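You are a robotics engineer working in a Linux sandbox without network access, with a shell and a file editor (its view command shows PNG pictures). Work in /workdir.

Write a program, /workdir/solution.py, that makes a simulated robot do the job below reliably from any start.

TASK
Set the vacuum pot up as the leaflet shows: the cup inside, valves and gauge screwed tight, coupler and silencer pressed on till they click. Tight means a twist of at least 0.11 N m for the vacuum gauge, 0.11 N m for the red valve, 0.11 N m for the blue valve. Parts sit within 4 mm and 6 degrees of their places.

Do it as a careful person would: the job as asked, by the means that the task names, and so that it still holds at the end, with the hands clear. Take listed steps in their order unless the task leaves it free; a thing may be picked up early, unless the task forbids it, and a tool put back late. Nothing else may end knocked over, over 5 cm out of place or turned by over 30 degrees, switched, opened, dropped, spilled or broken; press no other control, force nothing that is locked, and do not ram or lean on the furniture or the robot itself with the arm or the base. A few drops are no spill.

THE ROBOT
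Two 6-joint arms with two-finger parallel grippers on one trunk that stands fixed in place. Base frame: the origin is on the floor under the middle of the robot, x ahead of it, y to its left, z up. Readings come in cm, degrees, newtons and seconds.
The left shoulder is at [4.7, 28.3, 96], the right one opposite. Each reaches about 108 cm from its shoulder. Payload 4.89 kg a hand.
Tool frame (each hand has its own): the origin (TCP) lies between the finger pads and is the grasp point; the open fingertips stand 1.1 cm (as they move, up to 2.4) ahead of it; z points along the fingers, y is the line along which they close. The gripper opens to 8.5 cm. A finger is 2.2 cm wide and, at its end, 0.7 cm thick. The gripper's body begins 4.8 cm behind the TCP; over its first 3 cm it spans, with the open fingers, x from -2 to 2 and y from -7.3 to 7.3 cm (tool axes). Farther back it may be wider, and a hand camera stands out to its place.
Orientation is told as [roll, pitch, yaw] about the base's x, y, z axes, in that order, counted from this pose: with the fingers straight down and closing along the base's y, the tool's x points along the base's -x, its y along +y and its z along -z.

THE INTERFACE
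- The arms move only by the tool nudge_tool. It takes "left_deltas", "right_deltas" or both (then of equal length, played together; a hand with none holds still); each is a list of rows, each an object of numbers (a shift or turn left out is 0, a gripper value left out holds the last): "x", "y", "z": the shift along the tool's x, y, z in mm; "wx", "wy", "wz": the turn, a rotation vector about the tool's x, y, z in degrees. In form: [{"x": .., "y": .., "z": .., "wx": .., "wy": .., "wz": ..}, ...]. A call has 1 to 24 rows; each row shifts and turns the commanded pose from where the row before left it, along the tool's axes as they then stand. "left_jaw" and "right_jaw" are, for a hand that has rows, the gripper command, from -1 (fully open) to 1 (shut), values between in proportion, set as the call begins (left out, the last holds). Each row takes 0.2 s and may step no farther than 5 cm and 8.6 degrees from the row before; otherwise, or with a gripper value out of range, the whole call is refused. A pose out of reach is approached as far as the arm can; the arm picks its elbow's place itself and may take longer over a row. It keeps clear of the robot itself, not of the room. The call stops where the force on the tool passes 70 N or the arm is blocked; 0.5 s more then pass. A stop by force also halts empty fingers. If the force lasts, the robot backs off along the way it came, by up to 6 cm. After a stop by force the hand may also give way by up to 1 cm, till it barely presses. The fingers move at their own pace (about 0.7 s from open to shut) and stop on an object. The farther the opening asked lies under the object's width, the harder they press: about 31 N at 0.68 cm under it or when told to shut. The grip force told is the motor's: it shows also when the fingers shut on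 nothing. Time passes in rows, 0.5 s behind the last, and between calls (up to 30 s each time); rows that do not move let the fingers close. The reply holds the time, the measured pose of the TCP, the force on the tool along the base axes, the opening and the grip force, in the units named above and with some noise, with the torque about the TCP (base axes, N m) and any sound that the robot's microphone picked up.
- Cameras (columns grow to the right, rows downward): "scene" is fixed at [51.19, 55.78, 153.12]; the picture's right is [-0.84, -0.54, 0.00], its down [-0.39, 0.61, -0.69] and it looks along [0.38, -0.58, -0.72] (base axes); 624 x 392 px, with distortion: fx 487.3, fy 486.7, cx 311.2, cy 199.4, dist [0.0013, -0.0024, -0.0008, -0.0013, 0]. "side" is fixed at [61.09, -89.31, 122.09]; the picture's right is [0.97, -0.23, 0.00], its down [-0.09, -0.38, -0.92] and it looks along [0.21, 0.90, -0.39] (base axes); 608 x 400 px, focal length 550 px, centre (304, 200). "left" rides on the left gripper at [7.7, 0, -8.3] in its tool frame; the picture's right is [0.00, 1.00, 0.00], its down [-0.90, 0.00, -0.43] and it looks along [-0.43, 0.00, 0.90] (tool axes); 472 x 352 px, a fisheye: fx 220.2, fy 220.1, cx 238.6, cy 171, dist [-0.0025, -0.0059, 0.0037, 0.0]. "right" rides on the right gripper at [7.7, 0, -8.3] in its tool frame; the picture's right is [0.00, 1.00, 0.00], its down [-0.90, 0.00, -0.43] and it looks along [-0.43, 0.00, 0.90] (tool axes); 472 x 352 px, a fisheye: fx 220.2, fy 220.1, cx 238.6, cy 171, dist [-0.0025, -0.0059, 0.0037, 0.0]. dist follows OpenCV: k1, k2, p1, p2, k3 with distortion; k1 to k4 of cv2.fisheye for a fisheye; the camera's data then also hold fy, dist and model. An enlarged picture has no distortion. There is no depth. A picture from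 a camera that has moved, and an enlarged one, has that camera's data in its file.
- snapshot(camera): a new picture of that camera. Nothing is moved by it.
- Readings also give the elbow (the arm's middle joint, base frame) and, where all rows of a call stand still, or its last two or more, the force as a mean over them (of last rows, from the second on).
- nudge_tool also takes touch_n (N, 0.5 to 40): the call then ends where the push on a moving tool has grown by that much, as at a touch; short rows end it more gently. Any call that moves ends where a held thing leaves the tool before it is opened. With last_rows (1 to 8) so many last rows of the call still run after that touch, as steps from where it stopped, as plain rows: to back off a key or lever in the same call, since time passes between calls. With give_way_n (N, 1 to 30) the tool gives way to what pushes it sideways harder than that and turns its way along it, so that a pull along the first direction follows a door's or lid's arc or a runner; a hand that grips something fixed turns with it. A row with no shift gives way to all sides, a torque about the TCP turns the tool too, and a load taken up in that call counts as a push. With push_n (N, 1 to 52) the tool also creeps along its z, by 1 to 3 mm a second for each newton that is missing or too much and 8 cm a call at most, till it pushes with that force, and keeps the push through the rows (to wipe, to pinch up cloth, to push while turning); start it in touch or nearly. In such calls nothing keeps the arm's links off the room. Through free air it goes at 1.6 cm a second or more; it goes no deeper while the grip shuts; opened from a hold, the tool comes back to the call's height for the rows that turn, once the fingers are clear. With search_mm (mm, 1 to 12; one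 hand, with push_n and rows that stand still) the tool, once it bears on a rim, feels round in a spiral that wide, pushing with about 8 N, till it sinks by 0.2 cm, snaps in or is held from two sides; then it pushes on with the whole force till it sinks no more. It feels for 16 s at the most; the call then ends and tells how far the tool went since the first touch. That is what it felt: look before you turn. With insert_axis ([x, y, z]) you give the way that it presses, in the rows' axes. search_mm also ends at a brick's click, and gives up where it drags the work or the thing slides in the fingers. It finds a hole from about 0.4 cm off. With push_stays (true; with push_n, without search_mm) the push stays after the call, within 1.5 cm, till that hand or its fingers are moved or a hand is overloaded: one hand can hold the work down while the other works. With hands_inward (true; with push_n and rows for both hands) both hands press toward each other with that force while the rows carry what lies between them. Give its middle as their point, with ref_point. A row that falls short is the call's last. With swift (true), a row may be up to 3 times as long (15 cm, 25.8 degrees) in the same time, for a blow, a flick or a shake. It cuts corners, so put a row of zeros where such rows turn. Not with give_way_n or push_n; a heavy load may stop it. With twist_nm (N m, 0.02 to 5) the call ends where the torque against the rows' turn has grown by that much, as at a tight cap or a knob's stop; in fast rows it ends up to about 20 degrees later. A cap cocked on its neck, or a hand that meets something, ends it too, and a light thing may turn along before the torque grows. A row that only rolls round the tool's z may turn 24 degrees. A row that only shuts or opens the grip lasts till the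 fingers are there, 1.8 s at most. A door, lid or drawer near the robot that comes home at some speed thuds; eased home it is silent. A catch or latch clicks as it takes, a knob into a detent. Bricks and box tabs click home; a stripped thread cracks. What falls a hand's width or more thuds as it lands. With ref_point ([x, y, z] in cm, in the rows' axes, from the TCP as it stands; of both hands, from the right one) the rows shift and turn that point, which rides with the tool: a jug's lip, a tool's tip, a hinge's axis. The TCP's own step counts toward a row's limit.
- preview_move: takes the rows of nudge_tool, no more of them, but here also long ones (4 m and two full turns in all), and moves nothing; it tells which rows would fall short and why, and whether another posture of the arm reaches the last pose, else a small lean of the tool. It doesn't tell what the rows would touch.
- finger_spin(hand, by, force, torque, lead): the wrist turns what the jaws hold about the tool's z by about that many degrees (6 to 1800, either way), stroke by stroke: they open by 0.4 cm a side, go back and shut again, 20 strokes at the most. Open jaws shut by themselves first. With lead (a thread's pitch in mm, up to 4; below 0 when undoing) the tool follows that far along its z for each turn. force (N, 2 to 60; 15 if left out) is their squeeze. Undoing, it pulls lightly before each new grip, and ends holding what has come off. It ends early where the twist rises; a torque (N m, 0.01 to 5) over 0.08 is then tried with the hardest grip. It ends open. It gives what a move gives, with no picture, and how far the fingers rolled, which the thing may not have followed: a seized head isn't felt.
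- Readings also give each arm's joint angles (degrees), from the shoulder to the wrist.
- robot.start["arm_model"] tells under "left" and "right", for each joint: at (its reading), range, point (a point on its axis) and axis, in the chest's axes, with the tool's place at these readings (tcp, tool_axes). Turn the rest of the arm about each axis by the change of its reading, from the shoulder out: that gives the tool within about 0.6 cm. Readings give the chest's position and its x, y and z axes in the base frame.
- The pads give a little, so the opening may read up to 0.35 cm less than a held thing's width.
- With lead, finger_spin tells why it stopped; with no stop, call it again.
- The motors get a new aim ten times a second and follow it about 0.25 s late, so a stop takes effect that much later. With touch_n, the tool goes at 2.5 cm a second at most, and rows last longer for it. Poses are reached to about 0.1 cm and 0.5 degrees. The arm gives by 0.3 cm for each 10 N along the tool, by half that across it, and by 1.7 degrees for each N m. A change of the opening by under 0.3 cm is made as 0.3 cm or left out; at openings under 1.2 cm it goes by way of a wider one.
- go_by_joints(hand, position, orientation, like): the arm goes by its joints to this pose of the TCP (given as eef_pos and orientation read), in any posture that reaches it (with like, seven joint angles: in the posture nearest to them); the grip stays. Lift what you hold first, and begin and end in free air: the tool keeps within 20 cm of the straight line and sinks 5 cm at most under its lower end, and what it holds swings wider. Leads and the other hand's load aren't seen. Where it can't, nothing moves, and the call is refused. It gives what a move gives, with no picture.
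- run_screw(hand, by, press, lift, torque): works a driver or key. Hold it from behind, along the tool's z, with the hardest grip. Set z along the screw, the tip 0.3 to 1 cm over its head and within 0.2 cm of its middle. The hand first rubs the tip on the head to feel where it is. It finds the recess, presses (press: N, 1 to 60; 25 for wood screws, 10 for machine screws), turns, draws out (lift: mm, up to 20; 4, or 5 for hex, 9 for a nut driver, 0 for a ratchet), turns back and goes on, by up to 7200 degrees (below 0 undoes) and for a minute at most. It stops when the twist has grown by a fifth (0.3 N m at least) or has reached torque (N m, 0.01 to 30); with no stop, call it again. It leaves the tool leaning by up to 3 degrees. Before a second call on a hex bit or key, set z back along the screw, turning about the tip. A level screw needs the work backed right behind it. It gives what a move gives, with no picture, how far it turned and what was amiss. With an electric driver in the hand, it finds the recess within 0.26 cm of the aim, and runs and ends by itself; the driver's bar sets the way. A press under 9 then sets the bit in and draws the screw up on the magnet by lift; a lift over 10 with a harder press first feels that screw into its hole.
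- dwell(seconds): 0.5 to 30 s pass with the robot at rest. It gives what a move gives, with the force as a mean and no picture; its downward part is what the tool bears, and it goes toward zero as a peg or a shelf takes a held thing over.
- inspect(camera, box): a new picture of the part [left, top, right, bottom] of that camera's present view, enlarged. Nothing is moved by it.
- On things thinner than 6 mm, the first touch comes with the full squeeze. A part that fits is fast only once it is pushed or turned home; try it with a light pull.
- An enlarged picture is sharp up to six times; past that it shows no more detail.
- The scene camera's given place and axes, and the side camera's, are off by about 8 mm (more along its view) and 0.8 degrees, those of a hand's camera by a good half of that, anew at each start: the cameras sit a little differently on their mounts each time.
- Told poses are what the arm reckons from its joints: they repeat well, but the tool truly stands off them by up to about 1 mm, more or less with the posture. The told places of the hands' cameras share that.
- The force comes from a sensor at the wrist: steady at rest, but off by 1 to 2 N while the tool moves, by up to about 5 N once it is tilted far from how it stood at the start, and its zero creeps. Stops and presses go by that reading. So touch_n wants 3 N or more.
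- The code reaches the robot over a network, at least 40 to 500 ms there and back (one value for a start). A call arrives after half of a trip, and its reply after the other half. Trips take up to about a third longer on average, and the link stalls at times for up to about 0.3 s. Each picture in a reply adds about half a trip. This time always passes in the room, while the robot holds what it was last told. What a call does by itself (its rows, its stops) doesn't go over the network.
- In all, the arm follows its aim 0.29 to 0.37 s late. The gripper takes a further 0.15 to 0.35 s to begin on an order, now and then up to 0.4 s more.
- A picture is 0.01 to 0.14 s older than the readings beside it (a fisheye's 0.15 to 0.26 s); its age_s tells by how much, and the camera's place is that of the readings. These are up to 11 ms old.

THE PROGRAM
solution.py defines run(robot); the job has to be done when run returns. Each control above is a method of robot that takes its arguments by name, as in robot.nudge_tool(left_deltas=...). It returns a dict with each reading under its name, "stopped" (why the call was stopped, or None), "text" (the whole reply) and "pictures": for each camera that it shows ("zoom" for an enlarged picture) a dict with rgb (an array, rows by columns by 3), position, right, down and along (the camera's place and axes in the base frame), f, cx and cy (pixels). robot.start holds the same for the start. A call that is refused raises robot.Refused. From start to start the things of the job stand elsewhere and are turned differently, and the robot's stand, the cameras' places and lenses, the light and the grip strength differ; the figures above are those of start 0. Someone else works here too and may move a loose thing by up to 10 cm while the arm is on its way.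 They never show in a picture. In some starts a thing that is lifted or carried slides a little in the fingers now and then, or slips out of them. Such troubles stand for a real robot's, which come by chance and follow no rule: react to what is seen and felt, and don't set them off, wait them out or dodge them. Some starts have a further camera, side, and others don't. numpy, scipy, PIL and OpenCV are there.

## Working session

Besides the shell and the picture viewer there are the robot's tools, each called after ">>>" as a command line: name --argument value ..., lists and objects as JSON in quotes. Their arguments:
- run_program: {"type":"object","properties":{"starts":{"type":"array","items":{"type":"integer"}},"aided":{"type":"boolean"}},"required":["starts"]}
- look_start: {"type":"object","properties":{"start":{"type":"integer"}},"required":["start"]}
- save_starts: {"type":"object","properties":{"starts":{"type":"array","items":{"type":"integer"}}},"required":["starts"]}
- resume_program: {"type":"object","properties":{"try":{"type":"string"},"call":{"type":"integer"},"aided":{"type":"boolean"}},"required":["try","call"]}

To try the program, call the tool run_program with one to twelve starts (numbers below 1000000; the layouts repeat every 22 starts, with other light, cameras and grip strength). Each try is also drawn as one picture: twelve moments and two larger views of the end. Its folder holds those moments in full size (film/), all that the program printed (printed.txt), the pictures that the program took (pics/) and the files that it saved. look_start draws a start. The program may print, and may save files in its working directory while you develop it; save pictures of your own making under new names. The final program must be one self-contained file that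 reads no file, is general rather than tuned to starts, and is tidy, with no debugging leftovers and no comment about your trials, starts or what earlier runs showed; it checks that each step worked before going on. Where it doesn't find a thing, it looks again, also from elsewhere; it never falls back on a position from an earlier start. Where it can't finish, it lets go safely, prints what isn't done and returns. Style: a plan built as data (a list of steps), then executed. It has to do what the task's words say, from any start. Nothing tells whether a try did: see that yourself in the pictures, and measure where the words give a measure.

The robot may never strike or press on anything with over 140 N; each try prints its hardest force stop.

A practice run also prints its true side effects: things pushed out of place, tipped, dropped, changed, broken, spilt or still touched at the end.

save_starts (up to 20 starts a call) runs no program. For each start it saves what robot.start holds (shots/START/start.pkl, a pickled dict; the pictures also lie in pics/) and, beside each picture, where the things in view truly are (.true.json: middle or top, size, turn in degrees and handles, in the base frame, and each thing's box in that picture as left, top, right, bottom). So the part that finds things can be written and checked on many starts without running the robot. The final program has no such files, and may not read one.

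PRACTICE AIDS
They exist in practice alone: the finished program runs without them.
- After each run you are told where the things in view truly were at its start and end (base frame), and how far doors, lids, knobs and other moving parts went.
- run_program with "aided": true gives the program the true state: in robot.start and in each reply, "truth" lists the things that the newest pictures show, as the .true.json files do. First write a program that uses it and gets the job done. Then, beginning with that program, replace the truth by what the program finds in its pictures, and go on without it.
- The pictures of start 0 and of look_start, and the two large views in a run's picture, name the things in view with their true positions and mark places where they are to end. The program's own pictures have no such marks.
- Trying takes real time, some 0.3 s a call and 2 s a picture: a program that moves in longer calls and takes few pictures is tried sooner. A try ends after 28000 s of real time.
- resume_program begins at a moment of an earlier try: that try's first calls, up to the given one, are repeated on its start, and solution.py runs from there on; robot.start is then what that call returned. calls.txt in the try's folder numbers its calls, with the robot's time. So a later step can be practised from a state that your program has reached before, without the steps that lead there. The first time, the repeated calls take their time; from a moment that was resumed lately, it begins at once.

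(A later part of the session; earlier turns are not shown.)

```bash
cd /workdir && cat src/f_find.py src/g_plan.py
```

```text
# ---------------------------------------------------------------- finding things on the table

UPRIGHT = (0, 0)
VALVES = ("red valve", "blue valve")
VALVE_RESTS = ((90, 71), (90, -71), (90, 180), UPRIGHT)


@dataclass(frozen=True)
class Looks:
    """rests: the (tilt, spin) in which a thing comes to rest. anchor: a height on its axis with the
    colours seen there. sure, clear: the worth from which a sighting is believed, and not bettered."""
    rests: tuple
    anchor: tuple = ()
    sure: float = 1.0
    clear: float = 1.35
    headings: range = range(0, 360, 15)


LOOKS = {
    "pot": Looks((UPRIGHT,), sure=1.5, clear=1.6),
    "gasket": Looks((UPRIGHT,)),
    "lid": Looks((UPRIGHT,), (3.0, "black"), sure=0.95, headings=range(0, 360, 8)),
    "board": Looks((UPRIGHT,), (0.9, "wood"), sure=1.2, clear=1.6, headings=range(-140, -39, 4)),
    "cup": Looks((UPRIGHT,), sure=1.2, clear=1.5),
    "gauge": Looks((UPRIGHT, (68, 0), (180, 0)), (4.6, "white", "black")),
    "red valve": Looks(VALVE_RESTS, (2.2, "red"), sure=0.8, clear=1.25),
    "blue valve": Looks(VALVE_RESTS, (2.2, "blue"), sure=0.8, clear=1.25),
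    "silencer": Looks(((98, 0), UPRIGHT), (1.4, "brass", "bronze"), clear=1.45),
    "coupler": Looks(((90, 0), UPRIGHT), (1.3, "steel"), sure=0.9),
}
RESTING = (0.5, 0.5, 0.08, 0.7, 0.7, 8)
ANYHOW = (0.45, 0.45, 0.45, 12, 12, 10)
STEADY = (0.2, 0.2, 0.12, 2, 2, 3)
IN_HAND = (0.1, 0.4, 0.5, 9, 1.5, 12)


def attitude(rest, bearing_):
    return turn(UP * bearing_) @ turn(Y * rest[0]) @ turn(UP * rest[1])


def rested(shape, turns, anchor, over):
    """Places for the turned shape with its anchor above the points over, and its lowest point at their height."""
    places = over - turns @ anchor
    places[..., 2] = over[..., 2] - (turns[..., 2, :] @ shape.hull.T).min(-1)
    return places


def covered(view, solids, above):
    """The part of a view that shows the fingers or those pieces of the solids that rise above a height."""
    mask = np.zeros(view.size[::-1], np.uint8)
    for shape, pose in solids + [view.fingers]:
        for piece in shape.pieces:
            corners = pose(piece.hull)
            if corners[:, 2].max() > above:
                pixels = np.clip(view.project(corners), -9999, 9999).astype(np.int32)
                cv2.fillConvexPoly(mask, cv2.convexHull(pixels), 1)
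    return cv2.dilate(mask, np.ones((5, 5), np.uint8))


def uncovered(views, solids, above):
    masks = {view: covered(view, solids, above) for view in views}
    return lambda view, pixels, every=1: sample(masks[view], pixels) == 0


class Table:
    """The table top on a grid: where it is, where it is bare, and where other things stand on it."""
    CELL, CORNER, CLUTTER_HEIGHT = 0.5, np.array([35.0, -70.0]), 15.0

    def __init__(self, height, views, solids):
        self.height = height
        cells = np.moveaxis(np.mgrid[:180, :280], 0, -1) * self.CELL + self.CORNER
        self.points = np.dstack([cells, np.full(cells.shape[:2], height)])
        usable = uncovered(views, solids, height)
        seen, known, green = np.zeros((3, *cells.shape[:2]), bool)
        for view in views:
            pixels = view.project(self.points)
            shown = view.shows(pixels) & usable(view, pixels)
            seen |= shown
            known |= view.shows(pixels) & ~shown
            green |= shown & (likeness(sample(view.tints, pixels), *COLOURS["table"]) > 0.4)
        self.green = self.solid(green, 3)
        top = np.zeros(green.shape, np.uint8)
        if self.green.any():
            cv2.fillConvexPoly(top, cv2.convexHull(cv2.findNonZero(self.green.astype(np.uint8))), 1)
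        strange = ~self.green & np.maximum.accumulate(self.green)
        clutter = self.solid(strange & seen, 9)
        self.to_edge, self.to_clutter, self.bare = map(self.depth, (top, ~clutter, self.green))
        self.out_of_bounds = self.solid(strange & (seen | ~known), 17) | (top == 0)

    @staticmethod
    def solid(region, size):
        return cv2.morphologyEx(region.astype(np.uint8), cv2.MORPH_OPEN, np.ones((size, size), np.uint8)) > 0

    def depth(self, region):
        return cv2.distanceTransform(region.astype(np.uint8), cv2.DIST_L2, 5) * self.CELL

    def at(self, grid, points):
        cells = np.clip((points[..., :2] - self.CORNER) / self.CELL + 0.5, 0, np.array(grid.shape) - 1).astype(int)
        return grid[cells[..., 0], cells[..., 1]]

    def openness(self, points, radius):
        """The share of bare table on a ring round each point."""
        return self.at(self.green, points[:, None] + radius * circle(16)).mean(1)

    def clutter_gap(self, points):
        return np.maximum(self.at(self.to_clutter, points) - 0.5, points[..., 2] - self.height - self.CLUTTER_HEIGHT)


def anchor_match(looks, points, views, usable):
    """How well the colours at these points suit the thing's anchor."""
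    total, seen = np.zeros((2, len(points)))
    for view in views:
        pixels = view.project(points[:, None])
        shown, tints = (view.shows(pixels) & usable(view, pixels))[:, 0], sample(view.tints, pixels)[:, 0]
        total += shown * np.max([likeness(tints, *COLOURS[colour]) for colour in looks.anchor[1:]], 0)
        seen += shown
    return total / (seen + 0.2)


def outline_match(shape, turns, places, views):
    """For a batch of poses that are all tilted alike: how well their outline from above lies on edges."""
    eye = shape.middle + 40 * turns[0, 2]
    points, tangents = shape.edges(eye)
    seen = in_sight(points, eye, [(shape, Pose(np.zeros(3)))])
    turns = np.swapaxes(turns, 1, 2)
    points, tangents = points[seen] @ turns + places[:, None], tangents[seen] @ turns
    total, shown = np.zeros((2, len(places)))
    for view in views:
        pixels, across = view.normals(points, tangents)
        total += view.edge_score(pixels, across, 6 if shape.radius > 5 else 3)
        shown += view.shows(pixels).mean(1)
    return total / np.maximum(shown, 0.6)


def proposals(name, views, others, grounds, odds):
    """The likeliest poses of a thing that rests on one of the points grounds, each with its odds."""
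    shape, looks = SHAPES[name], LOOKS[name]
    usable = uncovered(views, others, grounds[:, 2].min() + 1.0)
    anchor = UP * (looks.anchor[0] if looks.anchor else 0)
    found = []
    for rest in looks.rests:
        turns = np.array([attitude(rest, h) for h in (looks.headings if shape.keyed or rest[0] % 180 else [0])])
        where = np.arange(len(grounds))
        if looks.anchor:
            hint = anchor_match(looks, rested(shape, turns[0], anchor, grounds) + turns[0] @ anchor, views, usable)
            where = np.argsort(-hint * (odds + 0.2))[:min(500, max(1, (hint > 0.25).sum()))]
        turns, where = np.repeat(turns, len(where), 0), np.tile(where, len(turns))
        places = rested(shape, turns, anchor, grounds[where])
        best = np.argsort(-colour_match(shape, turns, places, views, usable, every=4) - 0.4 * odds[where])[:500]
        turns, places = turns[best], places[best]
        colours = colour_match(shape, turns, places, views, usable)
        scores = colours + 0.4 * odds[where[best]] + outline_match(shape, turns, places, views)
        found += [(scores[k], Pose(places[k], turns[k])) for k in np.flatnonzero(colours > 0.15)]
    chosen = []
    for _, pose in sorted(found, key=lambda pair: -pair[0]):
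        if all(span(pose(shape.middle), other(shape.middle)) > 2.5
               or between(pose.axis, other.axis) > 60 for other in chosen):
            chosen.append(pose)
            yield pose


def best_views(views, shape, pose):
    """The views that show the most of a thing."""
    shown = {view: view.shows(view.project(pose(shape.spots))).mean() for view in views}
    ranked = sorted(views, key=lambda view: -shown[view] * view.pixels(1, pose.p))
    return [view for view in ranked if shown[view] > 0.3][:3 if shape.radius < 12 else 5]


@dataclass(frozen=True)
class Seat:
    """A part belongs on another at an offset. It is guided over the last lead cm of its way there,
    lowered till it bears with touch newtons, and sinks further when it is driven home."""
    on: str
    offset: np.ndarray
    lead: float
    touch: float = 4.0
    sink: float = 0.0


SEATS = {
    "cup": Seat("pot", 0.9 * UP, 1.2, 3.0),
    "gasket": Seat("pot", 7.8 * UP, 0.7),
    "lid": Seat("gasket", 1.1 * UP, 0.7, 8.0),
    **{name: Seat("lid", stud + 2.0 * UP, 0.65, sink=0.3) for name, stud in STUDS.items()},
    "silencer": Seat("blue valve", 4.3 * UP, 1.1, sink=0.1),
    "coupler": Seat("red valve", 4.3 * UP, 1.1, sink=0.1),
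}
STACK = ("pot", "gasket", "lid")


class Scene:
    """What is known of the table and the things. mounted: the pot and what has been put on it."""

    def __init__(self, table):
        self.table, self.poses, self.mounted, self.home = table, {}, ["pot"], set()

    @property
    def top(self):
        return [name for name in STACK if name in self.mounted][-1]

    @property
    def loose(self):
        return [name for name in GRIPS if name in self.poses and name not in self.mounted]

    def solids(self, *without):
        return [(SHAPES[name], pose) for name, pose in self.poses.items() if name not in without]

    def put(self, name, pose):
        """Takes a thing's new pose, and moves along what goes with it."""
        if name in self.mounted and name in self.poses:
            motion = pose @ self.poses[name].inverse()
            for other in self.mounted:
                if name == self.top or other in SEATS and SEATS[other].on == name:
                    self.poses[other] = motion @ self.poses[other]
        self.poses[name] = pose

    def seat(self, name):
        """Where a part belongs."""
        seat, base = SEATS[name], self.poses[SEATS[name].on]
        upright = Pose(base.p, axes(UP, base.R[:, 0]))
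        return upright(seat.offset - UP * seat.sink * (name in self.home))

    def seated(self, name):
        pose, off = self.poses[name], self.poses[name].p - self.seat(name)
        return math.hypot(*off[:2]) < 0.4 and abs(off[2]) < 0.4 and between(pose.axis, UP) < 6

    def ground(self, name, points):
        """The points, dropped to the level on which the thing would rest there."""
        if name in self.mounted and name in SEATS:
            return points * [1, 1, 0] + UP * self.seat(name)[2]
        points = points * [1, 1, 0] + UP * self.table.height
        for support, rise in (("board", 0.9), ("lid", 1.2)):
            if support in self.poses and SHAPES[name].radius < 5:
                pose = self.poses[support]
                over = SHAPES[support].gap(pose.local(points * [1, 1, 0] + UP * (pose.p[2] + 0.4))) < 0
                points[over, 2] = pose.p[2] + rise
        return points

    def resting(self, name, pose, views):
        """The best fit among the poses near this one in which the thing is at rest."""
        shape = SHAPES[name]
        turns = [attitude(rest, bearing(pose.axis if rest[0] % 180 else pose.R[:, 0])) for rest in LOOKS[name].rests]
        turns += [attitude(UPRIGHT, spin) for spin in range(0, 360, 10) if name in VALVES]
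        turns = np.array([R for R in turns if between(R[:, 2], pose.axis) < 35])
        if not len(turns):
            return Sighting(pose)
        places = rested(shape, turns, shape.middle, self.ground(name, np.tile(pose(shape.middle), (len(turns), 1))))
        k = colour_match(shape, turns, places, views, lambda *_: True).argmax()
        return Fit(shape, Pose(places[k], turns[k]), views, self.solids(name), RESTING).sighting()

    def refit(self, name, pose, views, thorough=False):
        """The thing's pose near a guess: at rest, if that fits about as well as any other way."""
        resting = self.resting(name, pose, views)
        if resting.worth >= LOOKS[name].clear and not thorough:
            return resting
        loose = Fit(SHAPES[name], pose, views, self.solids(name), ANYHOW).sighting()
        return loose if loose.worth > resting.worth + (0.07 if len(views) > 1 else 0.3) else resting

    def search(self, name, views):
        """Looks for a thing all over the table, first where it was last seen."""
        shape, table = SHAPES[name], self.table
        step = 2 if shape.radius > 4 else 1
        allowed = table.to_edge > 0 if shape.radius > 5 else ~table.out_of_bounds
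        grounds = self.ground(name, table.points[::step, ::step][allowed[::step, ::step]])
        odds = np.maximum(table.openness(grounds, min(shape.radius, 9) + 1.5), 0.5 * (grounds[:, 2] > table.height))
        others = self.solids(name, *(self.mounted if name in self.mounted else ()))
        guesses = proposals(name, views, others, grounds[odds > 0.15], odds[odds > 0.15]) if odds.any() else ()
        best = Sighting(None)
        for guess in chain([self.poses[name]] if name in self.poses else [], islice(guesses, 4)):
            shown = best_views(views, shape, guess)
            best = max(best, self.refit(name, guess, shown) if shown else best, key=lambda seen: seen.worth)
            if best.worth >= LOOKS[name].clear:
                break
        return best

    def update(self, views):
        """Finds all that may have moved in a survey's views; a loose thing that isn't seen is forgotten."""
        self.table = Table(self.table.height, views, [])
        earlier = {name: self.poses.pop(name) for name in list(self.poses) if name not in self.mounted}
        for name in LOOKS:
            if name in self.mounted and name != self.top:
                continue
            if name == "gauge":
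                self.table = Table(self.table.height, views, self.solids())
            if name in earlier:
                self.poses[name] = earlier[name]
            seen = self.search(name, views)
            if seen.worth >= LOOKS[name].sure:
                self.put(name, seen.pose)
            elif name not in self.mounted:
                self.poses.pop(name, None)
        self.table = Table(self.table.height, views, self.solids())


# ---------------------------------------------------------------- planning holds and ways

@dataclass(frozen=True)
class Grip:
    """How a part is pinched. band: the stretch of its axis that the pads may bear on. levels: where on
    that axis the fingertips aim. leans: angles between fingers and axis. offsets: how far beside the
    axis the pinch is. bulge: corners that stick out of the round. squeeze: the opening asked."""
    width: float
    band: tuple
    levels: tuple
    leans: tuple = (0, 20, 35, 45, 55, 65, 75, 85)
    bites: tuple = (0.0, 0.15, 0.3, 0.45, 0.6, 0.8)
    offsets: tuple = (0.0,)
    bulge: tuple = ()
    squeeze: float = 0.0
    pace: float = 3.0


VALVE_GRIP = Grip(2.2, (0.3, 4.2), (1.4, 2.0, 2.6), bulge=((1.66, 0.45, 0), (1.66, -0.45, 0)))
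GRIPS = {
    "cup": Grip(5.72, (3.5, 6.0), (4.3, 4.9, 5.3), (0, 10, 17, 24), (0.3,), squeeze=5.33, pace=2.0),
    "gasket": Grip(1.7, (0.1, 1.8), (0.4, 0.6, 0.8), (0, 12, 22, 32), (0.2,), offsets=(-7.83, 7.83)),
    "lid": Grip(2.4, (1.4, 3.4), (1.9, 2.2, 2.5), (0, 12, 24, 35), (0.3,)),
    "gauge": Grip(5.0, (3.6, 5.4), (3.6, 4.1, 4.6), bites=(0.3, 0.8)),
    "red valve": VALVE_GRIP,
    "blue valve": VALVE_GRIP,
    "silencer": Grip(1.75, (0.0, 1.35), (0.2, 0.5, 0.8, 1.0, 1.2)),
    "coupler": Grip(2.02, (0.1, 2.3), (0.4, 0.8, 1.2, 1.5)),
}
BACK_OFF = 4.0


@dataclass
class Hold:
    """tool: the hand's pose in the part's frame. chord: how much of the part's axis the pads cover."""
    name: str
    tool: Pose
    width: float
    chord: float
    opening: float = 0.0


@dataclass
class Transfer:
    arm: Arm
    hold: Hold
    target: Pose
    cost: float


@lru_cache
def hand_points(opening):
    """Points on the hand in the tool frame, and how much room each of them needs."""
    groups = []
    for piece, (spacing, need) in zip(fingers(opening).pieces, np.repeat([(0.35, 0), (0.7, 0.05), (1.2, 0.2)], 2, 0)):
        points = [face[0] for face in piece.skin(lambda _: 0.25 / spacing ** 2)]
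        groups.append((FINGER_FRAME(np.vstack(points + [edge[0] for edge in piece.edges(spacing=spacing)])), need))
    for piece in HAND_BODY.pieces:
        groups.append((np.vstack([face[0] for face in piece.skin(lambda _: 0.25)] + [piece.hull]), 0.5))
    return joined([(points, np.full(len(points), need)) for points, need in groups])


def room(scene, arm, tool, opening, without=(), load=None):
    """How much room is to spare round the hand, and round what it holds (cm)."""
    points, needs = hand_points(round(opening, 1))
    points = np.vstack([tool(points), arm.bulk(tool)])
    if load:
        points = np.vstack([points, (tool @ load.tool.inverse())(SHAPES[load.name].hull)])
    needs = np.r_[needs, np.full(len(points) - len(needs), 0.3)]
    beside = np.minimum(gap(points, scene.solids(*without)), scene.table.clutter_gap(points))
    above = points[:, 2] - scene.table.height
    return min((beside - needs).min(), 4 * ((above - needs).min() - 0.12))


def holds(name, pose, leans):
    """The ways to pinch a part from above."""
    grip = GRIPS[name]
    around = pose.R.T @ axes(pose.axis, UP if abs(pose.axis[2]) < 0.9 else X)
    band = np.arange(*grip.band, 0.05)[:, None] * UP
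    for lean, azimuth, flip in product(leans, range(0, 360, 15), (1, -1)):
        radial = around @ heading(azimuth)
        z, y = -UP * math.cos(math.radians(lean)) - radial * math.sin(math.radians(lean)), flip * np.cross(UP, radial)
        if between(pose.R @ z, -UP) > 56 or abs(pose.R[2] @ y) > 0.45 or (lean == 0 and flip < 0):
            continue
        sides = [grip.width / 2, -grip.width / 2] + [y @ corner for corner in grip.bulge]
        width, R = max(sides) - min(sides), np.column_stack([np.cross(y, z), y, z])
        for level, bite, offset in product(grip.levels, grip.bites, grip.offsets):
            tool = Pose(level * UP + (offset + (max(sides) + min(sides)) / 2) * y - (tip_depth(width) - bite) * z, R)
            along = tool.local(band)
            covered_ = (np.abs(along[:, 0]) < PAD_HALF - 0.1) & (along[:, 2] < tip_depth(width) - 0.15)
            if covered_.sum() * 0.05 > 0.6:
                yield Hold(name, tool, width, covered_.sum() * 0.05)


def strain(arm, tool, rise):
    """The cost of taking a pose and rising from it; endless where the arm can't."""
    slack = min(arm.slack(tool), arm.slack(tool.shifted(rise * UP)))
    if slack < 0.8:
        return math.inf
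    return 0.15 * max(0, 4 - slack) + between(tool.axis, -UP) / 200 + abs(arm.roll(tool)) / 500


def approach_room(scene, arm, tool, opening, without=()):
    spare = GAP_CAP
    for back in (0, 1.2, 2.5, BACK_OFF):
        spare = min(spare, room(scene, arm, tool.shifted(-back * tool.axis), opening, without))
        if spare < 0:
            break
    return spare


def pick_cost(scene, arm, hold):
    """Chooses the hold's opening, and tells what the lack of room costs."""
    tool, costs = scene.poses[hold.name] @ hold.tool, []
    if room(scene, arm, tool, hold.width, [hold.name]) < 0:
        return math.inf
    for side in (0.6, 0.35):
        spare = approach_room(scene, arm, tool, hold.width + 2 * side)
        costs.append((3 * max(0, 0.5 - spare) if spare > 0.05 else math.inf, hold.width + 2 * side))
        if spare >= 0.35:
            break
    cost, hold.opening = min(costs)
    return cost


def best_target(scene, arm, hold, targets):
    """Of (pose, cost) pairs for the held part: the one that is best to put it down at, and its whole cost."""
    rise = 9.5 if hold.name == "cup" else 3.0
    options = [(cost + strain(arm, target @ hold.tool, rise), target) for target, cost in targets]
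    best = (math.inf, None)
    for cost, target in sorted(options, key=lambda option: option[0])[:30]:
        if cost >= best[0]:
            break
        tool = target @ hold.tool
        spare = min(approach_room(scene, arm, tool, hold.opening, [hold.name]),
                    *(room(scene, arm, tool.shifted(up * UP), hold.width, [hold.name]) for up in (0, 2.5)))
        if spare > 0.05:
            best = min(best, (cost + 2 * max(0, 0.7 - spare), target), key=lambda option: option[0])
    return best


def plan_transfer(scene, arms, name, targets, leans=None):
    """The best arm, hold and target for taking a part to one of targets(arm); None if there is none."""
    pose = scene.poses[name]
    options = [(0.6 * max(0, 1.8 - hold.chord) + strain(arm, pose @ hold.tool, 2.5), arm, replace(hold))
               for hold in holds(name, pose, leans or GRIPS[name].leans) for arm in arms]
    places, found = {arm: targets(arm) for arm in arms}, []
    for cost, arm, hold in sorted(options, key=lambda option: option[0]):
        best = min([transfer.cost for transfer in found], default=math.inf)
        if cost >= best or len(found) >= 30:
            break
        cost += pick_cost(scene, arm, hold)
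        if cost < best:
            placing, target = best_target(scene, arm, hold, places[arm])
            if target:
                found.append(Transfer(arm, hold, target, cost + placing))
    return min(found, key=lambda transfer: transfer.cost, default=None)


def seat_targets(scene, arm, name):
    """The part on its seat, turned every way; a lid is best with no stud far from the arm."""
    seat, now = scene.seat(name), scene.poses[name]
    for spin in range(-180, 180, 15):
        target = Pose(seat, axes(UP, turn(UP * spin) @ now.R[:, 0] if now.axis[2] > 0.7 else heading(spin)))
        cost = abs(spin) / 300 if now.axis[2] > 0.7 else 0.0
        if name == "lid":
            cost += 0.25 * (max(span(target(stud), arm.base) for stud in STUDS.values()) - span(seat, arm.base) - 2)
        if name != "cup" or abs(spin) <= 75:
            yield target, cost


def spare_targets(scene, arm, name, shun):
    """The part at rest on free spots of the table, away from the points shun, with its top toward the arm."""
    shape, now, table = SHAPES[name], scene.poses[name], scene.table
    rest = min(LOOKS[name].rests, key=lambda rest: abs(rest[0] - min(between(now.axis, UP), 100)))
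    spots = table.points[::4, ::4].reshape(-1, 3)
    taken = np.vstack([shun] + [pose(solid.spots) for solid, pose in scene.solids(name)]
                      + [pose(solid.hull) for solid, pose in scene.solids(name)])
    free = np.minimum(cKDTree(taken[:, :2]).query(spots[:, :2])[0], table.at(table.to_clutter, spots) - 4)
    free = np.minimum(free, table.at(table.to_edge, spots) - 1) - shape.radius
    reach = np.linalg.norm(flat(spots - arm.base), axis=1)
    costs = (0.3 * np.maximum(0, 5 - free) + 0.1 * np.maximum(0, reach - 80)
             + 0.01 * np.linalg.norm(flat(spots - now.p), axis=1))
    for k in [k for k in np.argsort(costs) if free[k] > 1][:6]:
        for spin in range(-180, 180, 30):
            axis = attitude(rest, bearing(arm.base - spots[k]) + spin)[:, 2]
            R = turn(UP * (bearing(axis) - bearing(now.axis) if rest[0] else spin)) @ now.R
            R = turn(unit(np.cross(R[:, 2], axis)) * between(R[:, 2], axis)) @ R
            yield Pose(rested(shape, R, shape.middle, spots[k]), R), costs[k] + abs(spin) / 200


def within_reach(arm, pose):
    for _ in range(30):
        if not -50 < arm.slack(pose) < 1.0:
            break
        pose = pose.shifted(-0.7 * arm.outward(pose.p))
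    return pose


def plan_way(scene, arm, goal, load=None):
    """The stops of the lowest way to a pose that keeps clear of everything."""
    def spare(pose):
        return room(scene, arm, pose, arm.opening, [load.name] if load else (), load)

    start, ways = arm.aim, []
    wanted = min(1.5, 0.8 * spare(start), 0.8 * spare(goal))
    for rise in (None, *range(0, 25, 3)):
        level = max(start.p[2], goal.p[2]) + (rise or 0)
        corners = [] if rise is None else [within_reach(arm, end.at_height(level)) for end in (start, goal)]
        poses = arm.route(corners + [goal], step=1.5, swing=6)
        if min(map(arm.slack, poses)) < min(0.3, arm.slack(start)):
            continue
        spares = [spare(pose) - min(1.5, wanted + 0.25 * min(span(pose.p, start.p), span(pose.p, goal.p)))
                  for pose in poses]
        ways.append((min(spares), corners + [goal]))
        if min(spares) >= 0:
            break
    lack, stops = max(ways, key=lambda way: way[0], default=(-math.inf, None))
    if lack < -0.8:
        raise Trouble("there is no clear way for the arm")
    return stops


def plan_looks(scene, arm, name, variant=0):
    """Two tool poses from which the hand's camera sees a thing well, and from different sides."""
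    shape, pose = SHAPES[name], scene.poses[name]
    middle, options = pose(shape.middle), []
    distance = 21 if shape.radius < 5 else 28
    spots = pose(shape.spots + 0.05 * shape.normals)[::6]
    for swing, dip in product(range(-100 + 12 * (variant % 2), 101, 25), (76, 63, 50, 37)):
        ahead = heading(bearing(middle - arm.base) + swing)
        along = ahead * math.cos(math.radians(dip)) - UP * math.sin(math.radians(dip))
        tool = Pose(middle - distance * along, axes(along, np.cross(UP, ahead))) @ CAMERA.inverse()
        if arm.slack(tool) > 1 and room(scene, arm, tool, FULL_OPENING) > 1.5:
            seen = in_sight(spots, middle - distance * along, scene.solids(name)).mean()
            options.append((seen - abs(swing) / 700 - abs(dip - 58 + 12 * (variant // 2)) / 200, along, tool))
    pairs = [(a[0] + b[0] - abs(between(a[1], b[1]) - 45) / 60, a[2], b[2]) for a, b in combinations(options, 2)]
    if not pairs:
        raise Trouble(f"there is no place to look at the {name} from")
    return sorted(max(pairs, key=lambda pair: pair[0])[1:], key=lambda tool: np.linalg.norm(tool.p - arm.aim.p))


def stud_slack(scene, arm, shift):
    """The least reach left for upright work above the studs, with the pot shifted."""
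    return min(arm.slack(arm.leaning(scene.poses["lid"](stud) + shift + 12 * UP, 0)) for stud in STUDS.values())


def plan_slide(scene, arms):
    """Where to slide the pot so that an arm can work straight down on all studs.

    Gives that arm, the points that the pot's middle passes, and the loose parts that lie in the way."""
    table, start = scene.table, scene.poses["pot"].p
    outlines = {name: cKDTree(scene.poses[name](np.vstack([SHAPES[name].hull, SHAPES[name].spots]))[:, :2])
                for name in scene.loose + ["board"] if name in scene.poses}
    options = []
    for shift in ([x, y, 0] for x in range(-24, 3, 1) for y in range(-36, 37, 2)):
        end = start + shift
        slack, arm = max(((stud_slack(scene, arm, shift), arm) for arm in arms), key=lambda pair: pair[0])
        if slack < 1 or table.at(table.to_edge, end) < 9:
            continue
        track = np.linspace(start, end, 25)
        gaps = {name: outline.query(track[:, :2])[0] - 7.4 for name, outline in outlines.items()}
        gaps["clutter"] = table.at(table.to_clutter, track) - 9
        blocked = [name for name, along in gaps.items() if along.min() < min(0.9, along[0] - 0.05)]
        if set(blocked) <= set(scene.loose):
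            crowding = sum(max(0, 5 - gaps[name][-1]) + max(0, 16 - span(end, scene.poses[name](7 * UP)))
                           for name in scene.loose if name not in blocked)
            cost = 0.04 * np.linalg.norm(shift) + 0.3 * max(0, 3 - slack) + 0.12 * crowding + 2.5 * len(blocked)
            options.append((cost, arm, track, blocked))
    if not options:
        raise Trouble("there is no free place for the pot within reach")
    return min(options, key=lambda option: option[0])[1:]
```

```bash
cd /workdir && cat src/h_work.py src/i_steps.py
```

```text
# ---------------------------------------------------------------- the robot at work

USUAL_TABLE_HEIGHT = 75.0
SURVEY_HEIGHT = 104.0
SURVEY_ROWS = {"left": (7, 22, 37), "right": (-7, -21, -35)}
SURVEY_SHIFTS = ((77, 0), (82, 7), (69, -7))
TIGHT_NM = 0.17
PRESS_FORCES = (14, 24, 34, 44)


class Blocked(Trouble):
    """No hold was found for a part."""


class Worker:
    """Looks, moves and hands parts about, and keeps the scene up to date."""

    def __init__(self, robot):
        self.link = Link(robot)
        self.arms = [Arm(self.link, side) for side in SIDES]
        self.scene = Scene(Table(USUAL_TABLE_HEIGHT, [], []))
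        self.views, self.surveys, self.looks = {}, 0, 0
        self.held = self.source = None

    # ---- moving

    def load(self, arm):
        return self.held.hold if self.held and self.held.arm is arm else None

    def check_load(self, arm):
        hold = self.load(arm)
        if hold and arm.opening < hold.width - 0.9:
            self.held = None
            raise Trouble(f"the {hold.name} slipped out of the fingers")

    def move(self, arm, *stops, **options):
        """A move that is to end where it was sent."""
        reply = arm.go(*stops, rest=2, **options)
        self.check_load(arm)
        if np.linalg.norm(arm.pose.p - stops[-1].p) > 0.6:
            raise Trouble(f"the {arm.side} arm fell short: {reply['stopped'] or 'out of reach'}")

    def travel(self, arm, goal, opening=None):
        for other in self.arms:
            if other is not arm and span(other.pose.p, other.parking.p) > 3:
                self.move(other, *plan_way(self.scene, other, other.parking, self.load(other)))
        if opening is not None and opening < arm.opening - 0.2:
            arm.grip(opening)
        hold = self.load(arm)
        self.move(arm, *plan_way(self.scene, arm, goal, hold), step=GRIPS[hold.name].pace if hold else 4.5)
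        if opening is not None and opening > arm.opening + 0.2:
            arm.grip(opening)

    def feel(self, arm, goal, force, pace=0.2):
        """Moves slowly to a pose; tells whether something was touched on the way."""
        reply = arm.go(goal, step=pace, touch_n=force)
        self.check_load(arm)
        return bool(reply["stopped"])

    def back_off(self, arm):
        self.move(arm, arm.aim.shifted(-BACK_OFF * arm.aim.axis), step=1.5)

    def park(self):
        for arm in self.arms:
            self.move(arm, *plan_way(self.scene, arm, arm.parking, self.load(arm)))

    # ---- looking

    def get_ready(self, arm):
        """Learns how the hand's camera sits and how it renders colours."""
        best = (0.0, arm.mount)
        for x, y in ((66, 0.5), (74, 0.2), (58, 0.7)):
            self.travel(arm, Pose([x, y * arm.base[1], SURVEY_HEIGHT], FINGERS_DOWN), FULL_OPENING)
            arm.cast = arm.cast + colour_cast(enlarge(arm, [82, y * arm.base[1], self.scene.table.height], 16))
            best = max(best, (calibrate(arm), arm.mount), key=lambda pair: pair[0])
            if best[0] > 0.7:
                break
        arm.mount = best[1]

    def overview(self):
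        """Pictures of the whole table from above; each time from somewhat different places."""
        x, sideways = SURVEY_SHIFTS[self.surveys % len(SURVEY_SHIFTS)]
        self.surveys += 1
        views = []
        for arm in sorted(self.arms, key=lambda arm: -span(arm.pose.p, arm.parking.p)):
            for y in SURVEY_ROWS[arm.side]:
                spot = within_reach(arm, Pose([x, y + sideways, SURVEY_HEIGHT], FINGERS_DOWN))
                self.travel(arm, spot, FULL_OPENING)
                views += [enlarge(arm, [ahead, spot.p[1], self.scene.table.height], 16) for ahead in (69, 90)]
        return views

    def survey(self):
        self.scene.update(self.overview())

    def touch_table(self, views):
        """The height of the table top, felt with the fingertips at a bare spot."""
        table = Table(USUAL_TABLE_HEIGHT, views, [])
        reach = np.min([np.linalg.norm(flat(table.points - arm.base), axis=2) for arm in self.arms], 0)
        merit = np.minimum(table.bare, 8) - 0.02 * reach - 9 * (reach > 82)
        spot = table.points.reshape(-1, 3)[merit.argmax()]
        arm = min(self.arms, key=lambda arm: span(arm.base, spot))
        self.travel(arm, Pose(spot + 16 * UP, FINGERS_DOWN), 0.0)
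        if not self.feel(arm, arm.aim.shifted(-26 * UP), 3, pace=0.4):
            raise Trouble("the table was not found")
        self.move(arm, arm.aim.shifted(0.6 * UP))
        self.feel(arm, arm.aim.shifted(-1.2 * UP), 3, pace=0.08)
        height = arm.pose.p[2] - tip_depth(arm.opening)
        self.move(arm, arm.aim.shifted(16 * UP))
        return height

    def glance(self, arm, name, pose=None):
        shape = SHAPES[name]
        return enlarge(arm, (pose or self.scene.poses[name])(shape.middle), min(shape.radius + 1.6, 11))

    def examine(self, arm, name, *along):
        """Takes close pictures of a thing, and of others along with it; tells whether the thing was seen."""
        scene, names = self.scene, (*along, name)
        shots = []
        for tool in plan_looks(scene, arm, name, self.looks % 4):
            self.travel(arm, tool, FULL_OPENING)
            shots.append([self.glance(arm, each) for each in names])
        for each, views in zip(names, map(list, zip(*shots))):
            seen = scene.refit(each, scene.poses[each], views, thorough=each == name)
            believed = seen.worth >= LOOKS[each].sure and self.all_agree(each, seen, views)
            if believed:
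                scene.put(each, seen.pose)
                self.views[each] = views
        self.looks += not believed
        return believed

    def all_agree(self, name, seen, views):
        """Whether no single view speaks against a sighting."""
        fits = [Fit(SHAPES[name], seen.pose, [view], self.scene.solids(name), STEADY) for view in views]
        return not any(fit.denied(0.55 * seen.worth) for fit in fits)

    def find(self, *names):
        for _ in range(3):
            if all(name in self.scene.poses for name in names):
                return
            self.survey()
        missing = [name for name in names if name not in self.scene.poses]
        if missing:
            raise Trouble(f"the {missing[0]} is not to be seen")

    def locate(self, arm, name):
        """Finds a thing's exact pose, and that of small parts which lie close to it."""
        scene = self.scene
        near = [other for other in scene.loose if name in scene.loose and other != name and SHAPES[other].radius < 5
                and span(scene.poses[other].p, scene.poses[name].p) < 8 and SHAPES[name].radius < 5]
        if not self.examine(arm, name, *near):
            raise Trouble(f"the {name} is not where it was")

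    def confirm(self, arm, name):
        """A last look at a thing from where the hand now is, which also betters its pose."""
        scene, hold = self.scene, self.load(arm)
        others = scene.solids(name, hold and hold.name)
        held = [(SHAPES[hold.name], arm.pose @ hold.tool.inverse())] if hold else []
        shape, pose, view = SHAPES[name], scene.poses[name], self.glance(arm, name)
        if Fit(shape, pose, [view], others, STEADY, held=held).denied(0.75 * LOOKS[name].sure):
            raise Trouble(f"the {name} has moved")
        scene.put(name, Fit(shape, pose, self.views[name] + [view], others, STEADY, held=held).sighting(FINE).pose)

    def look_in_hand(self, arm):
        """Corrects the hold by where the part is seen between the fingers; tells by how much (cm)."""
        hold = self.load(arm)
        shape, guess = SHAPES[hold.name], arm.pose @ hold.tool.inverse()
        fit = Fit(shape, guess, [self.glance(arm, hold.name, guess)], self.scene.solids(hold.name),
                  IN_HAND, axes(guess.axis, arm.pose.R[:, 1]))
        seen = fit.sighting()
        if seen.worth < 0.7 * LOOKS[hold.name].sure:
            return 0.0
        hold.tool = seen.pose.inverse() @ arm.pose
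        return max(np.linalg.norm(seen.pose.p - guess.p), between(seen.pose.axis, guess.axis) / 12)

    # ---- handling

    def pick(self, transfer):
        scene, arm, hold = self.scene, transfer.arm, transfer.hold
        before = scene.poses[hold.name]
        tool = before @ hold.tool
        self.travel(arm, tool.shifted(-BACK_OFF * tool.axis), hold.opening)
        self.confirm(arm, hold.name)
        now = scene.poses[hold.name]
        tip = turn(unit(np.cross(before.axis, now.axis)) * between(before.axis, now.axis))
        tool = Pose(now.p, tip @ before.R) @ hold.tool
        self.move(arm, tool.shifted(-2.5 * tool.axis))
        if self.feel(arm, tool, 5, pace=0.35):
            self.move(arm, arm.aim.shifted(-0.1 * tool.axis))
        if np.linalg.norm(arm.pose.p - tool.p) > 0.45:
            raise Trouble(f"the fingers met something on their way to the {hold.name}")
        arm.play([arm.aim], opening=GRIPS[hold.name].squeeze)
        arm.play([arm.aim] * 2)
        if not hold.width - 0.55 < arm.opening < hold.width + 0.35 or arm.read("gripper_force") < 1:
            arm.grip(hold.opening)
            raise Trouble(f"the fingers did not get hold of the {hold.name}")
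        sunk = (arm.pose.p - tool.p) @ tool.axis
        hold.tool = Pose(hold.tool.p + sunk * hold.tool.axis, hold.tool.R)
        self.held, self.source = transfer, arm.pose @ hold.tool.inverse()
        self.move(arm, arm.aim.shifted(2.5 * UP), step=1.0)

    def release(self, arm):
        hold = self.load(arm)
        self.scene.poses[hold.name], self.held = arm.pose @ hold.tool.inverse(), None
        arm.grip(hold.opening)
        self.back_off(arm)

    def set_down(self, arm, pose):
        """Lowers the held part till it bears, and lets go."""
        hold = self.load(arm)
        self.travel(arm, (pose @ hold.tool).shifted(2 * UP))
        self.look_in_hand(arm)
        tool = pose @ hold.tool
        self.move(arm, tool.shifted(1.2 * UP))
        self.feel(arm, tool.shifted(-0.6 * UP), 4)
        self.release(arm)

    def set_aside(self, name, shun=np.zeros((0, 3))):
        """Moves a loose part to a free spot where it is easy to take."""
        def plan(arms):
            upright = self.scene.poses[name].axis[2] > 0.7
            leans = (0, 15, 30) if upright else (60, 75, 90, 105, 120, 150, 165, 180)
            transfer = plan_transfer(self.scene, arms, name,
                                     lambda arm: list(spare_targets(self.scene, arm, name, shun)), leans)
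            if not transfer:
                raise Blocked(f"the {name} can't be taken where it lies")
            return transfer

        arm = plan(self.arms).arm
        self.locate(arm, name)
        transfer = plan([arm])
        self.pick(transfer)
        self.set_down(arm, transfer.target)

    def make_room(self, name):
        """Sets a part aside that can't be taken straight to its seat, or else its nearest neighbour."""
        poses = self.scene.poses
        for other in sorted(self.scene.loose, key=lambda other: span(poses[other].p, poses[name].p)):
            if span(poses[other].p, poses[name].p) < 9 + SHAPES[other].radius:
                try:
                    return self.set_aside(other, poses[name](SHAPES[name].hull))
                except Blocked:
                    continue
        raise Trouble(f"the {name} can't be taken where it lies")

    def insert(self, arm, target):
        """Lowers the held part onto its seat; tells whether it went down all the way."""
        scene, hold = self.scene, self.load(arm)
        seat = SEATS[hold.name]

        def tool():
            return Pose(scene.seat(hold.name), target.R) @ hold.tool

        def short():
            return arm.pose.p[2] - tool().p[2] > 0.5 * min(seat.lead, 0.8)

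        self.travel(arm, tool().shifted((seat.lead + 1.8) * UP))
        self.confirm(arm, seat.on)
        for _ in range(3):
            slid = self.look_in_hand(arm)
            if slid > 0.4:
                target = best_target(scene, arm, hold, [(Pose(target.p, turn(UP * spin) @ target.R), abs(spin) / 100)
                                                        for spin in range(-180, 180, 15)])[1] or target
                self.travel(arm, tool().shifted((seat.lead + 1.8) * UP))
            else:
                break
        self.move(arm, tool().shifted((seat.lead + 0.6) * UP), step=1.0)
        touched = self.feel(arm, tool().shifted(-0.5 * UP), seat.touch)
        if touched and short():
            down = [float(n) for n in -arm.aim.R[2]]
            arm.play([arm.aim] * 3, push_n=8, search_mm=4, insert_axis=down)
            self.check_load(arm)
        if touched and not short():
            return True
        self.move(arm, arm.pose.at_height(tool().p[2] + seat.lead + 1.8), step=1.0)
        return False

    def recover(self):
        """After a trouble: puts back what is held, frees the hands and looks at the table anew."""
        self.let_go()
        self.survey()

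    def let_go(self):
        for arm in self.arms:
            arm.aim = arm.pose
            try:
                if self.load(arm):
                    self.set_down(arm, self.source)
                elif room(self.scene, arm, arm.pose, arm.opening) < 1.0:
                    self.back_off(arm)
            except Trouble as trouble:
                print(f"While letting go: {trouble}.")
                if self.load(arm):
                    self.feel(arm, arm.aim.at_height(self.scene.table.height), 4, pace=0.4)
                    self.release(arm)


# ---------------------------------------------------------------- the steps of the job

def look_round(worker, _):
    """Sets up the cameras, feels the table's height and finds the things."""
    for arm in worker.arms:
        worker.get_ready(arm)
    views = worker.overview()
    worker.scene.table.height = worker.touch_table(views)
    worker.scene.update(views)


def check_seated(worker, arm, name):
    """Looks whether a part sits on its seat, and books it as mounted or loose."""
    scene, base = worker.scene, SEATS[name].on
    if name not in scene.mounted:
        scene.mounted.append(name)
    along = [base] if base == "lid" or base in VALVES else []
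    for _ in range(2):
        before = dict(scene.poses)
        if worker.examine(arm, name, *along):
            if name in STACK:
                scene.poses.update({other: before[other] for other in scene.mounted if other != name})
            if scene.seated(name):
                return True
            scene.poses.update({other: before[other] for other in (*along, name)})
    scene.mounted.remove(name)
    return False


def seat(worker, name):
    """Takes a part to its seat."""
    scene, base = worker.scene, SEATS[name].on

    def plan(arms):
        return plan_transfer(scene, arms, name, lambda arm: list(seat_targets(scene, arm, name)))

    if name in scene.mounted:
        return
    worker.find(name, base, "board")
    nearest = min(worker.arms, key=lambda arm: span(arm.base, scene.seat(name)))
    if span(scene.poses[name].p, scene.seat(name)) < 0.8 and check_seated(worker, nearest, name):
        return
    transfer = plan(worker.arms)
    if not transfer:
        worker.make_room(name)
        raise Trouble(f"the {name} had to be moved first")
    arm = transfer.arm
    worker.locate(arm, base)
    worker.locate(arm, name)
    transfer = plan([arm])
    if not transfer:
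        worker.make_room(name)
        raise Trouble(f"the {name} had to be moved first")
    worker.pick(transfer)
    worker.link.clicked = False
    if not any(worker.insert(arm, transfer.target) for _ in range(3)):
        raise Trouble(f"the {name} does not go onto its seat")
    worker.release(arm)
    if not check_seated(worker, arm, name):
        raise Trouble(f"the {name} does not sit right")


def draw_near(worker, _):
    """Slides the closed pot by its knob to where an arm can work straight down on the studs."""
    scene = worker.scene
    if max(stud_slack(scene, arm, 0) for arm in worker.arms) > 0.5:
        return
    arm, track, blocked = plan_slide(scene, worker.arms)
    for name in blocked:
        worker.set_aside(name, np.vstack([point + 8 * circle(12) for point in track]))
    worker.locate(arm, "lid")
    arm, track, blocked = plan_slide(scene, [arm])
    lid, shift = scene.poses["lid"], track[-1] - track[0]
    options = []
    for hold in holds("lid", lid, (0, 12, 24, 35, 45)):
        tool = lid @ hold.tool
        options.append((sum(strain(arm, tool.shifted(part * shift), 2.5) for part in (0, 0.5, 1))
                        + 0.6 * max(0, 1.8 - hold.chord), hold))
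    options = [(cost + pick_cost(scene, arm, hold), hold) for cost, hold in sorted(options, key=lambda o: o[0])[:20]]
    cost, hold = min(options, key=lambda option: option[0])
    if blocked or cost == math.inf:
        raise Trouble("the pot can't be slid")
    tool = lid @ hold.tool
    worker.travel(arm, tool.shifted(-BACK_OFF * tool.axis), hold.opening)
    worker.confirm(arm, "lid")
    if worker.feel(arm, tool, 5, pace=0.35) or abs(arm.grip(0) - hold.width) > 0.4:
        arm.grip(hold.opening)
        raise Trouble("the fingers did not get hold of the lid's knob")
    arm.go(tool.shifted(shift + 0.4 * unit(shift)), step=0.5, touch_n=25)
    arm.go(arm.aim.shifted(-0.4 * unit(shift)), step=0.1, rest=2)
    scene.put("lid", lid.shifted(flat(arm.pose.p - tool.p)))
    arm.grip(hold.opening)
    worker.back_off(arm)
    worker.locate(arm, "lid")
    if stud_slack(scene, arm, 0) < 0.3:
        raise Trouble("the pot did not come near enough")


def upright_tool(worker, point, opening, name):
    """An arm and a pose with the fingers straight down at a point."""
    options = [(strain(arm, tool, 1.0) + 2 * max(0, 1 - room(worker.scene, arm, tool, opening, [name])), arm, tool)
               for arm in worker.arms for spin in range(-90, 91, 15)
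               for tool in [Pose(point, turn(UP * spin) @ arm.leaning(point, 0).R)]]
    cost, arm, tool = min(options, key=lambda option: option[0])
    if cost == math.inf:
        raise Trouble(f"the {name} is out of reach")
    return arm, tool


def tighten(worker, name):
    """Screws a fitting down on its stud until the twist is there."""
    scene = worker.scene
    if name in scene.home:
        return
    width, level = (5.0, 3.5) if name == "gauge" else (2.2, 3.8)
    arm, tool = upright_tool(worker, scene.seat(name) + UP * (level + tip_depth(width)), width + 1.2, name)
    worker.travel(arm, within_reach(arm, tool.shifted(3.2 * UP)), width + 1.2)
    worker.move(arm, tool.shifted(2.2 * UP))
    if worker.feel(arm, tool, 5, pace=0.35):
        raise Trouble(f"the fingers met something on their way round the {name}")
    if abs(arm.grip(width - 0.3) - width) > 0.4:
        arm.grip(width + 1.2)
        raise Trouble(f"the fingers did not get hold of the {name}")
    firm = 0
    for _ in range(8):
        reply = worker.link.call("finger_spin", hand=arm.side, by=1440, force=15, torque=TIGHT_NM, lead=1.0)
        rolled = float(re.search(r"rolled: (-?[\d.]+)", reply["text"]).group(1))
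        firm = firm + 1 if "twist" in (reply["stopped"] or "") and (not firm or rolled < 30) else 0
        if firm == 2:
            break
    arm.aim = arm.pose
    worker.move(arm, within_reach(arm, arm.aim.shifted(3.2 * UP)), step=1.5)
    scene.home.add(name)
    scene.poses[name] = Pose(scene.seat(name), scene.poses[name].R)
    if not check_seated(worker, arm, name) or firm < 2:
        scene.home.discard(name)
        raise Trouble(f"the {name} did not get tight")


def press(worker, name):
    """Presses a part down on its nipple with the shut fingers until it clicks."""
    scene = worker.scene
    if name in scene.home:
        return
    top = scene.poses[name](UP * SHAPES[name].height)
    arm, tool = upright_tool(worker, top + UP * tip_depth(0), 0, name)
    worker.travel(arm, within_reach(arm, tool.shifted(2 * UP)), 0.0)
    worker.move(arm, tool.shifted(0.8 * UP))
    if not worker.feel(arm, tool.shifted(-0.5 * UP), 3):
        raise Trouble(f"the {name} was not felt under the fingers")
    for force in PRESS_FORCES:
        done = worker.link.clicked
        arm.play([arm.aim] * 3, push_n=force)
        if done:
            break
    worker.move(arm, within_reach(arm, arm.aim.shifted(2.5 * UP)), step=1.0)
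    if not worker.link.clicked:
        raise Trouble(f"the {name} did not click")
    scene.home.add(name)
    if not check_seated(worker, arm, name):
        scene.home.discard(name)
        raise Trouble(f"the {name} does not sit right")


@dataclass(frozen=True)
class Step:
    """Steps of the same panel of the leaflet may be taken in any order."""
    panel: float
    part: str
    actions: tuple
    goal: str


PLAN = [
    Step(1, "pot", (look_round,), "the table looked over"),
    Step(2, "cup", (seat,), "the cup in the pot"),
    Step(3, "gasket", (seat,), "the gasket on the rim"),
    Step(4, "lid", (seat,), "the lid in the gasket"),
    Step(4.5, "pot", (draw_near,), "the pot within reach"),
    Step(5, "blue valve", (seat, tighten), "the blue valve tight on the blue stud"),
    Step(5, "red valve", (seat, tighten), "the red valve tight on the red stud"),
    Step(5, "gauge", (seat, tighten), "the gauge tight on the black stud"),
    Step(6, "silencer", (seat, press), "the silencer clicked onto the blue valve"),
    Step(6, "coupler", (seat, press), "the coupler clicked onto the red valve"),
]
ATTEMPTS = 6


def next_step(worker, pending, failures):
    """Of the first open panel: the step that failed least, and of those the one with the farthest seat."""
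    def rank(step):
        shared = sum(other.panel == step.panel for other in pending) > 1
        away = min(span(arm.base, worker.scene.seat(step.part)) for arm in worker.arms) if shared else 0
        return step.panel, failures[step], step.part == "gauge", -away

    first = min(step.panel for step in pending)
    return min((step for step in pending if step.panel == first), key=rank)


def run(robot):
    worker, pending, failures = Worker(robot), list(PLAN), Counter()
    troubled = False
    while pending and max(failures.values(), default=0) < ATTEMPTS:
        step = next_step(worker, pending, failures)
        try:
            if troubled:
                worker.recover()
            for action in step.actions:
                action(worker, step.part)
            pending.remove(step)
            troubled = False
            print(f"Done: {step.goal}.")
        except (Trouble, robot.Refused) as trouble:
            failures[step] += 1
            troubled = True
            print(f"Trouble with {step.goal}: {trouble}.")
    try:
        worker.let_go()
        worker.park()
    except (Trouble, robot.Refused) as trouble:
        print(f"The arms could not be parked: {trouble}.")
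    for step in pending:
        print(f"NOT DONE: {step.goal}.")
```

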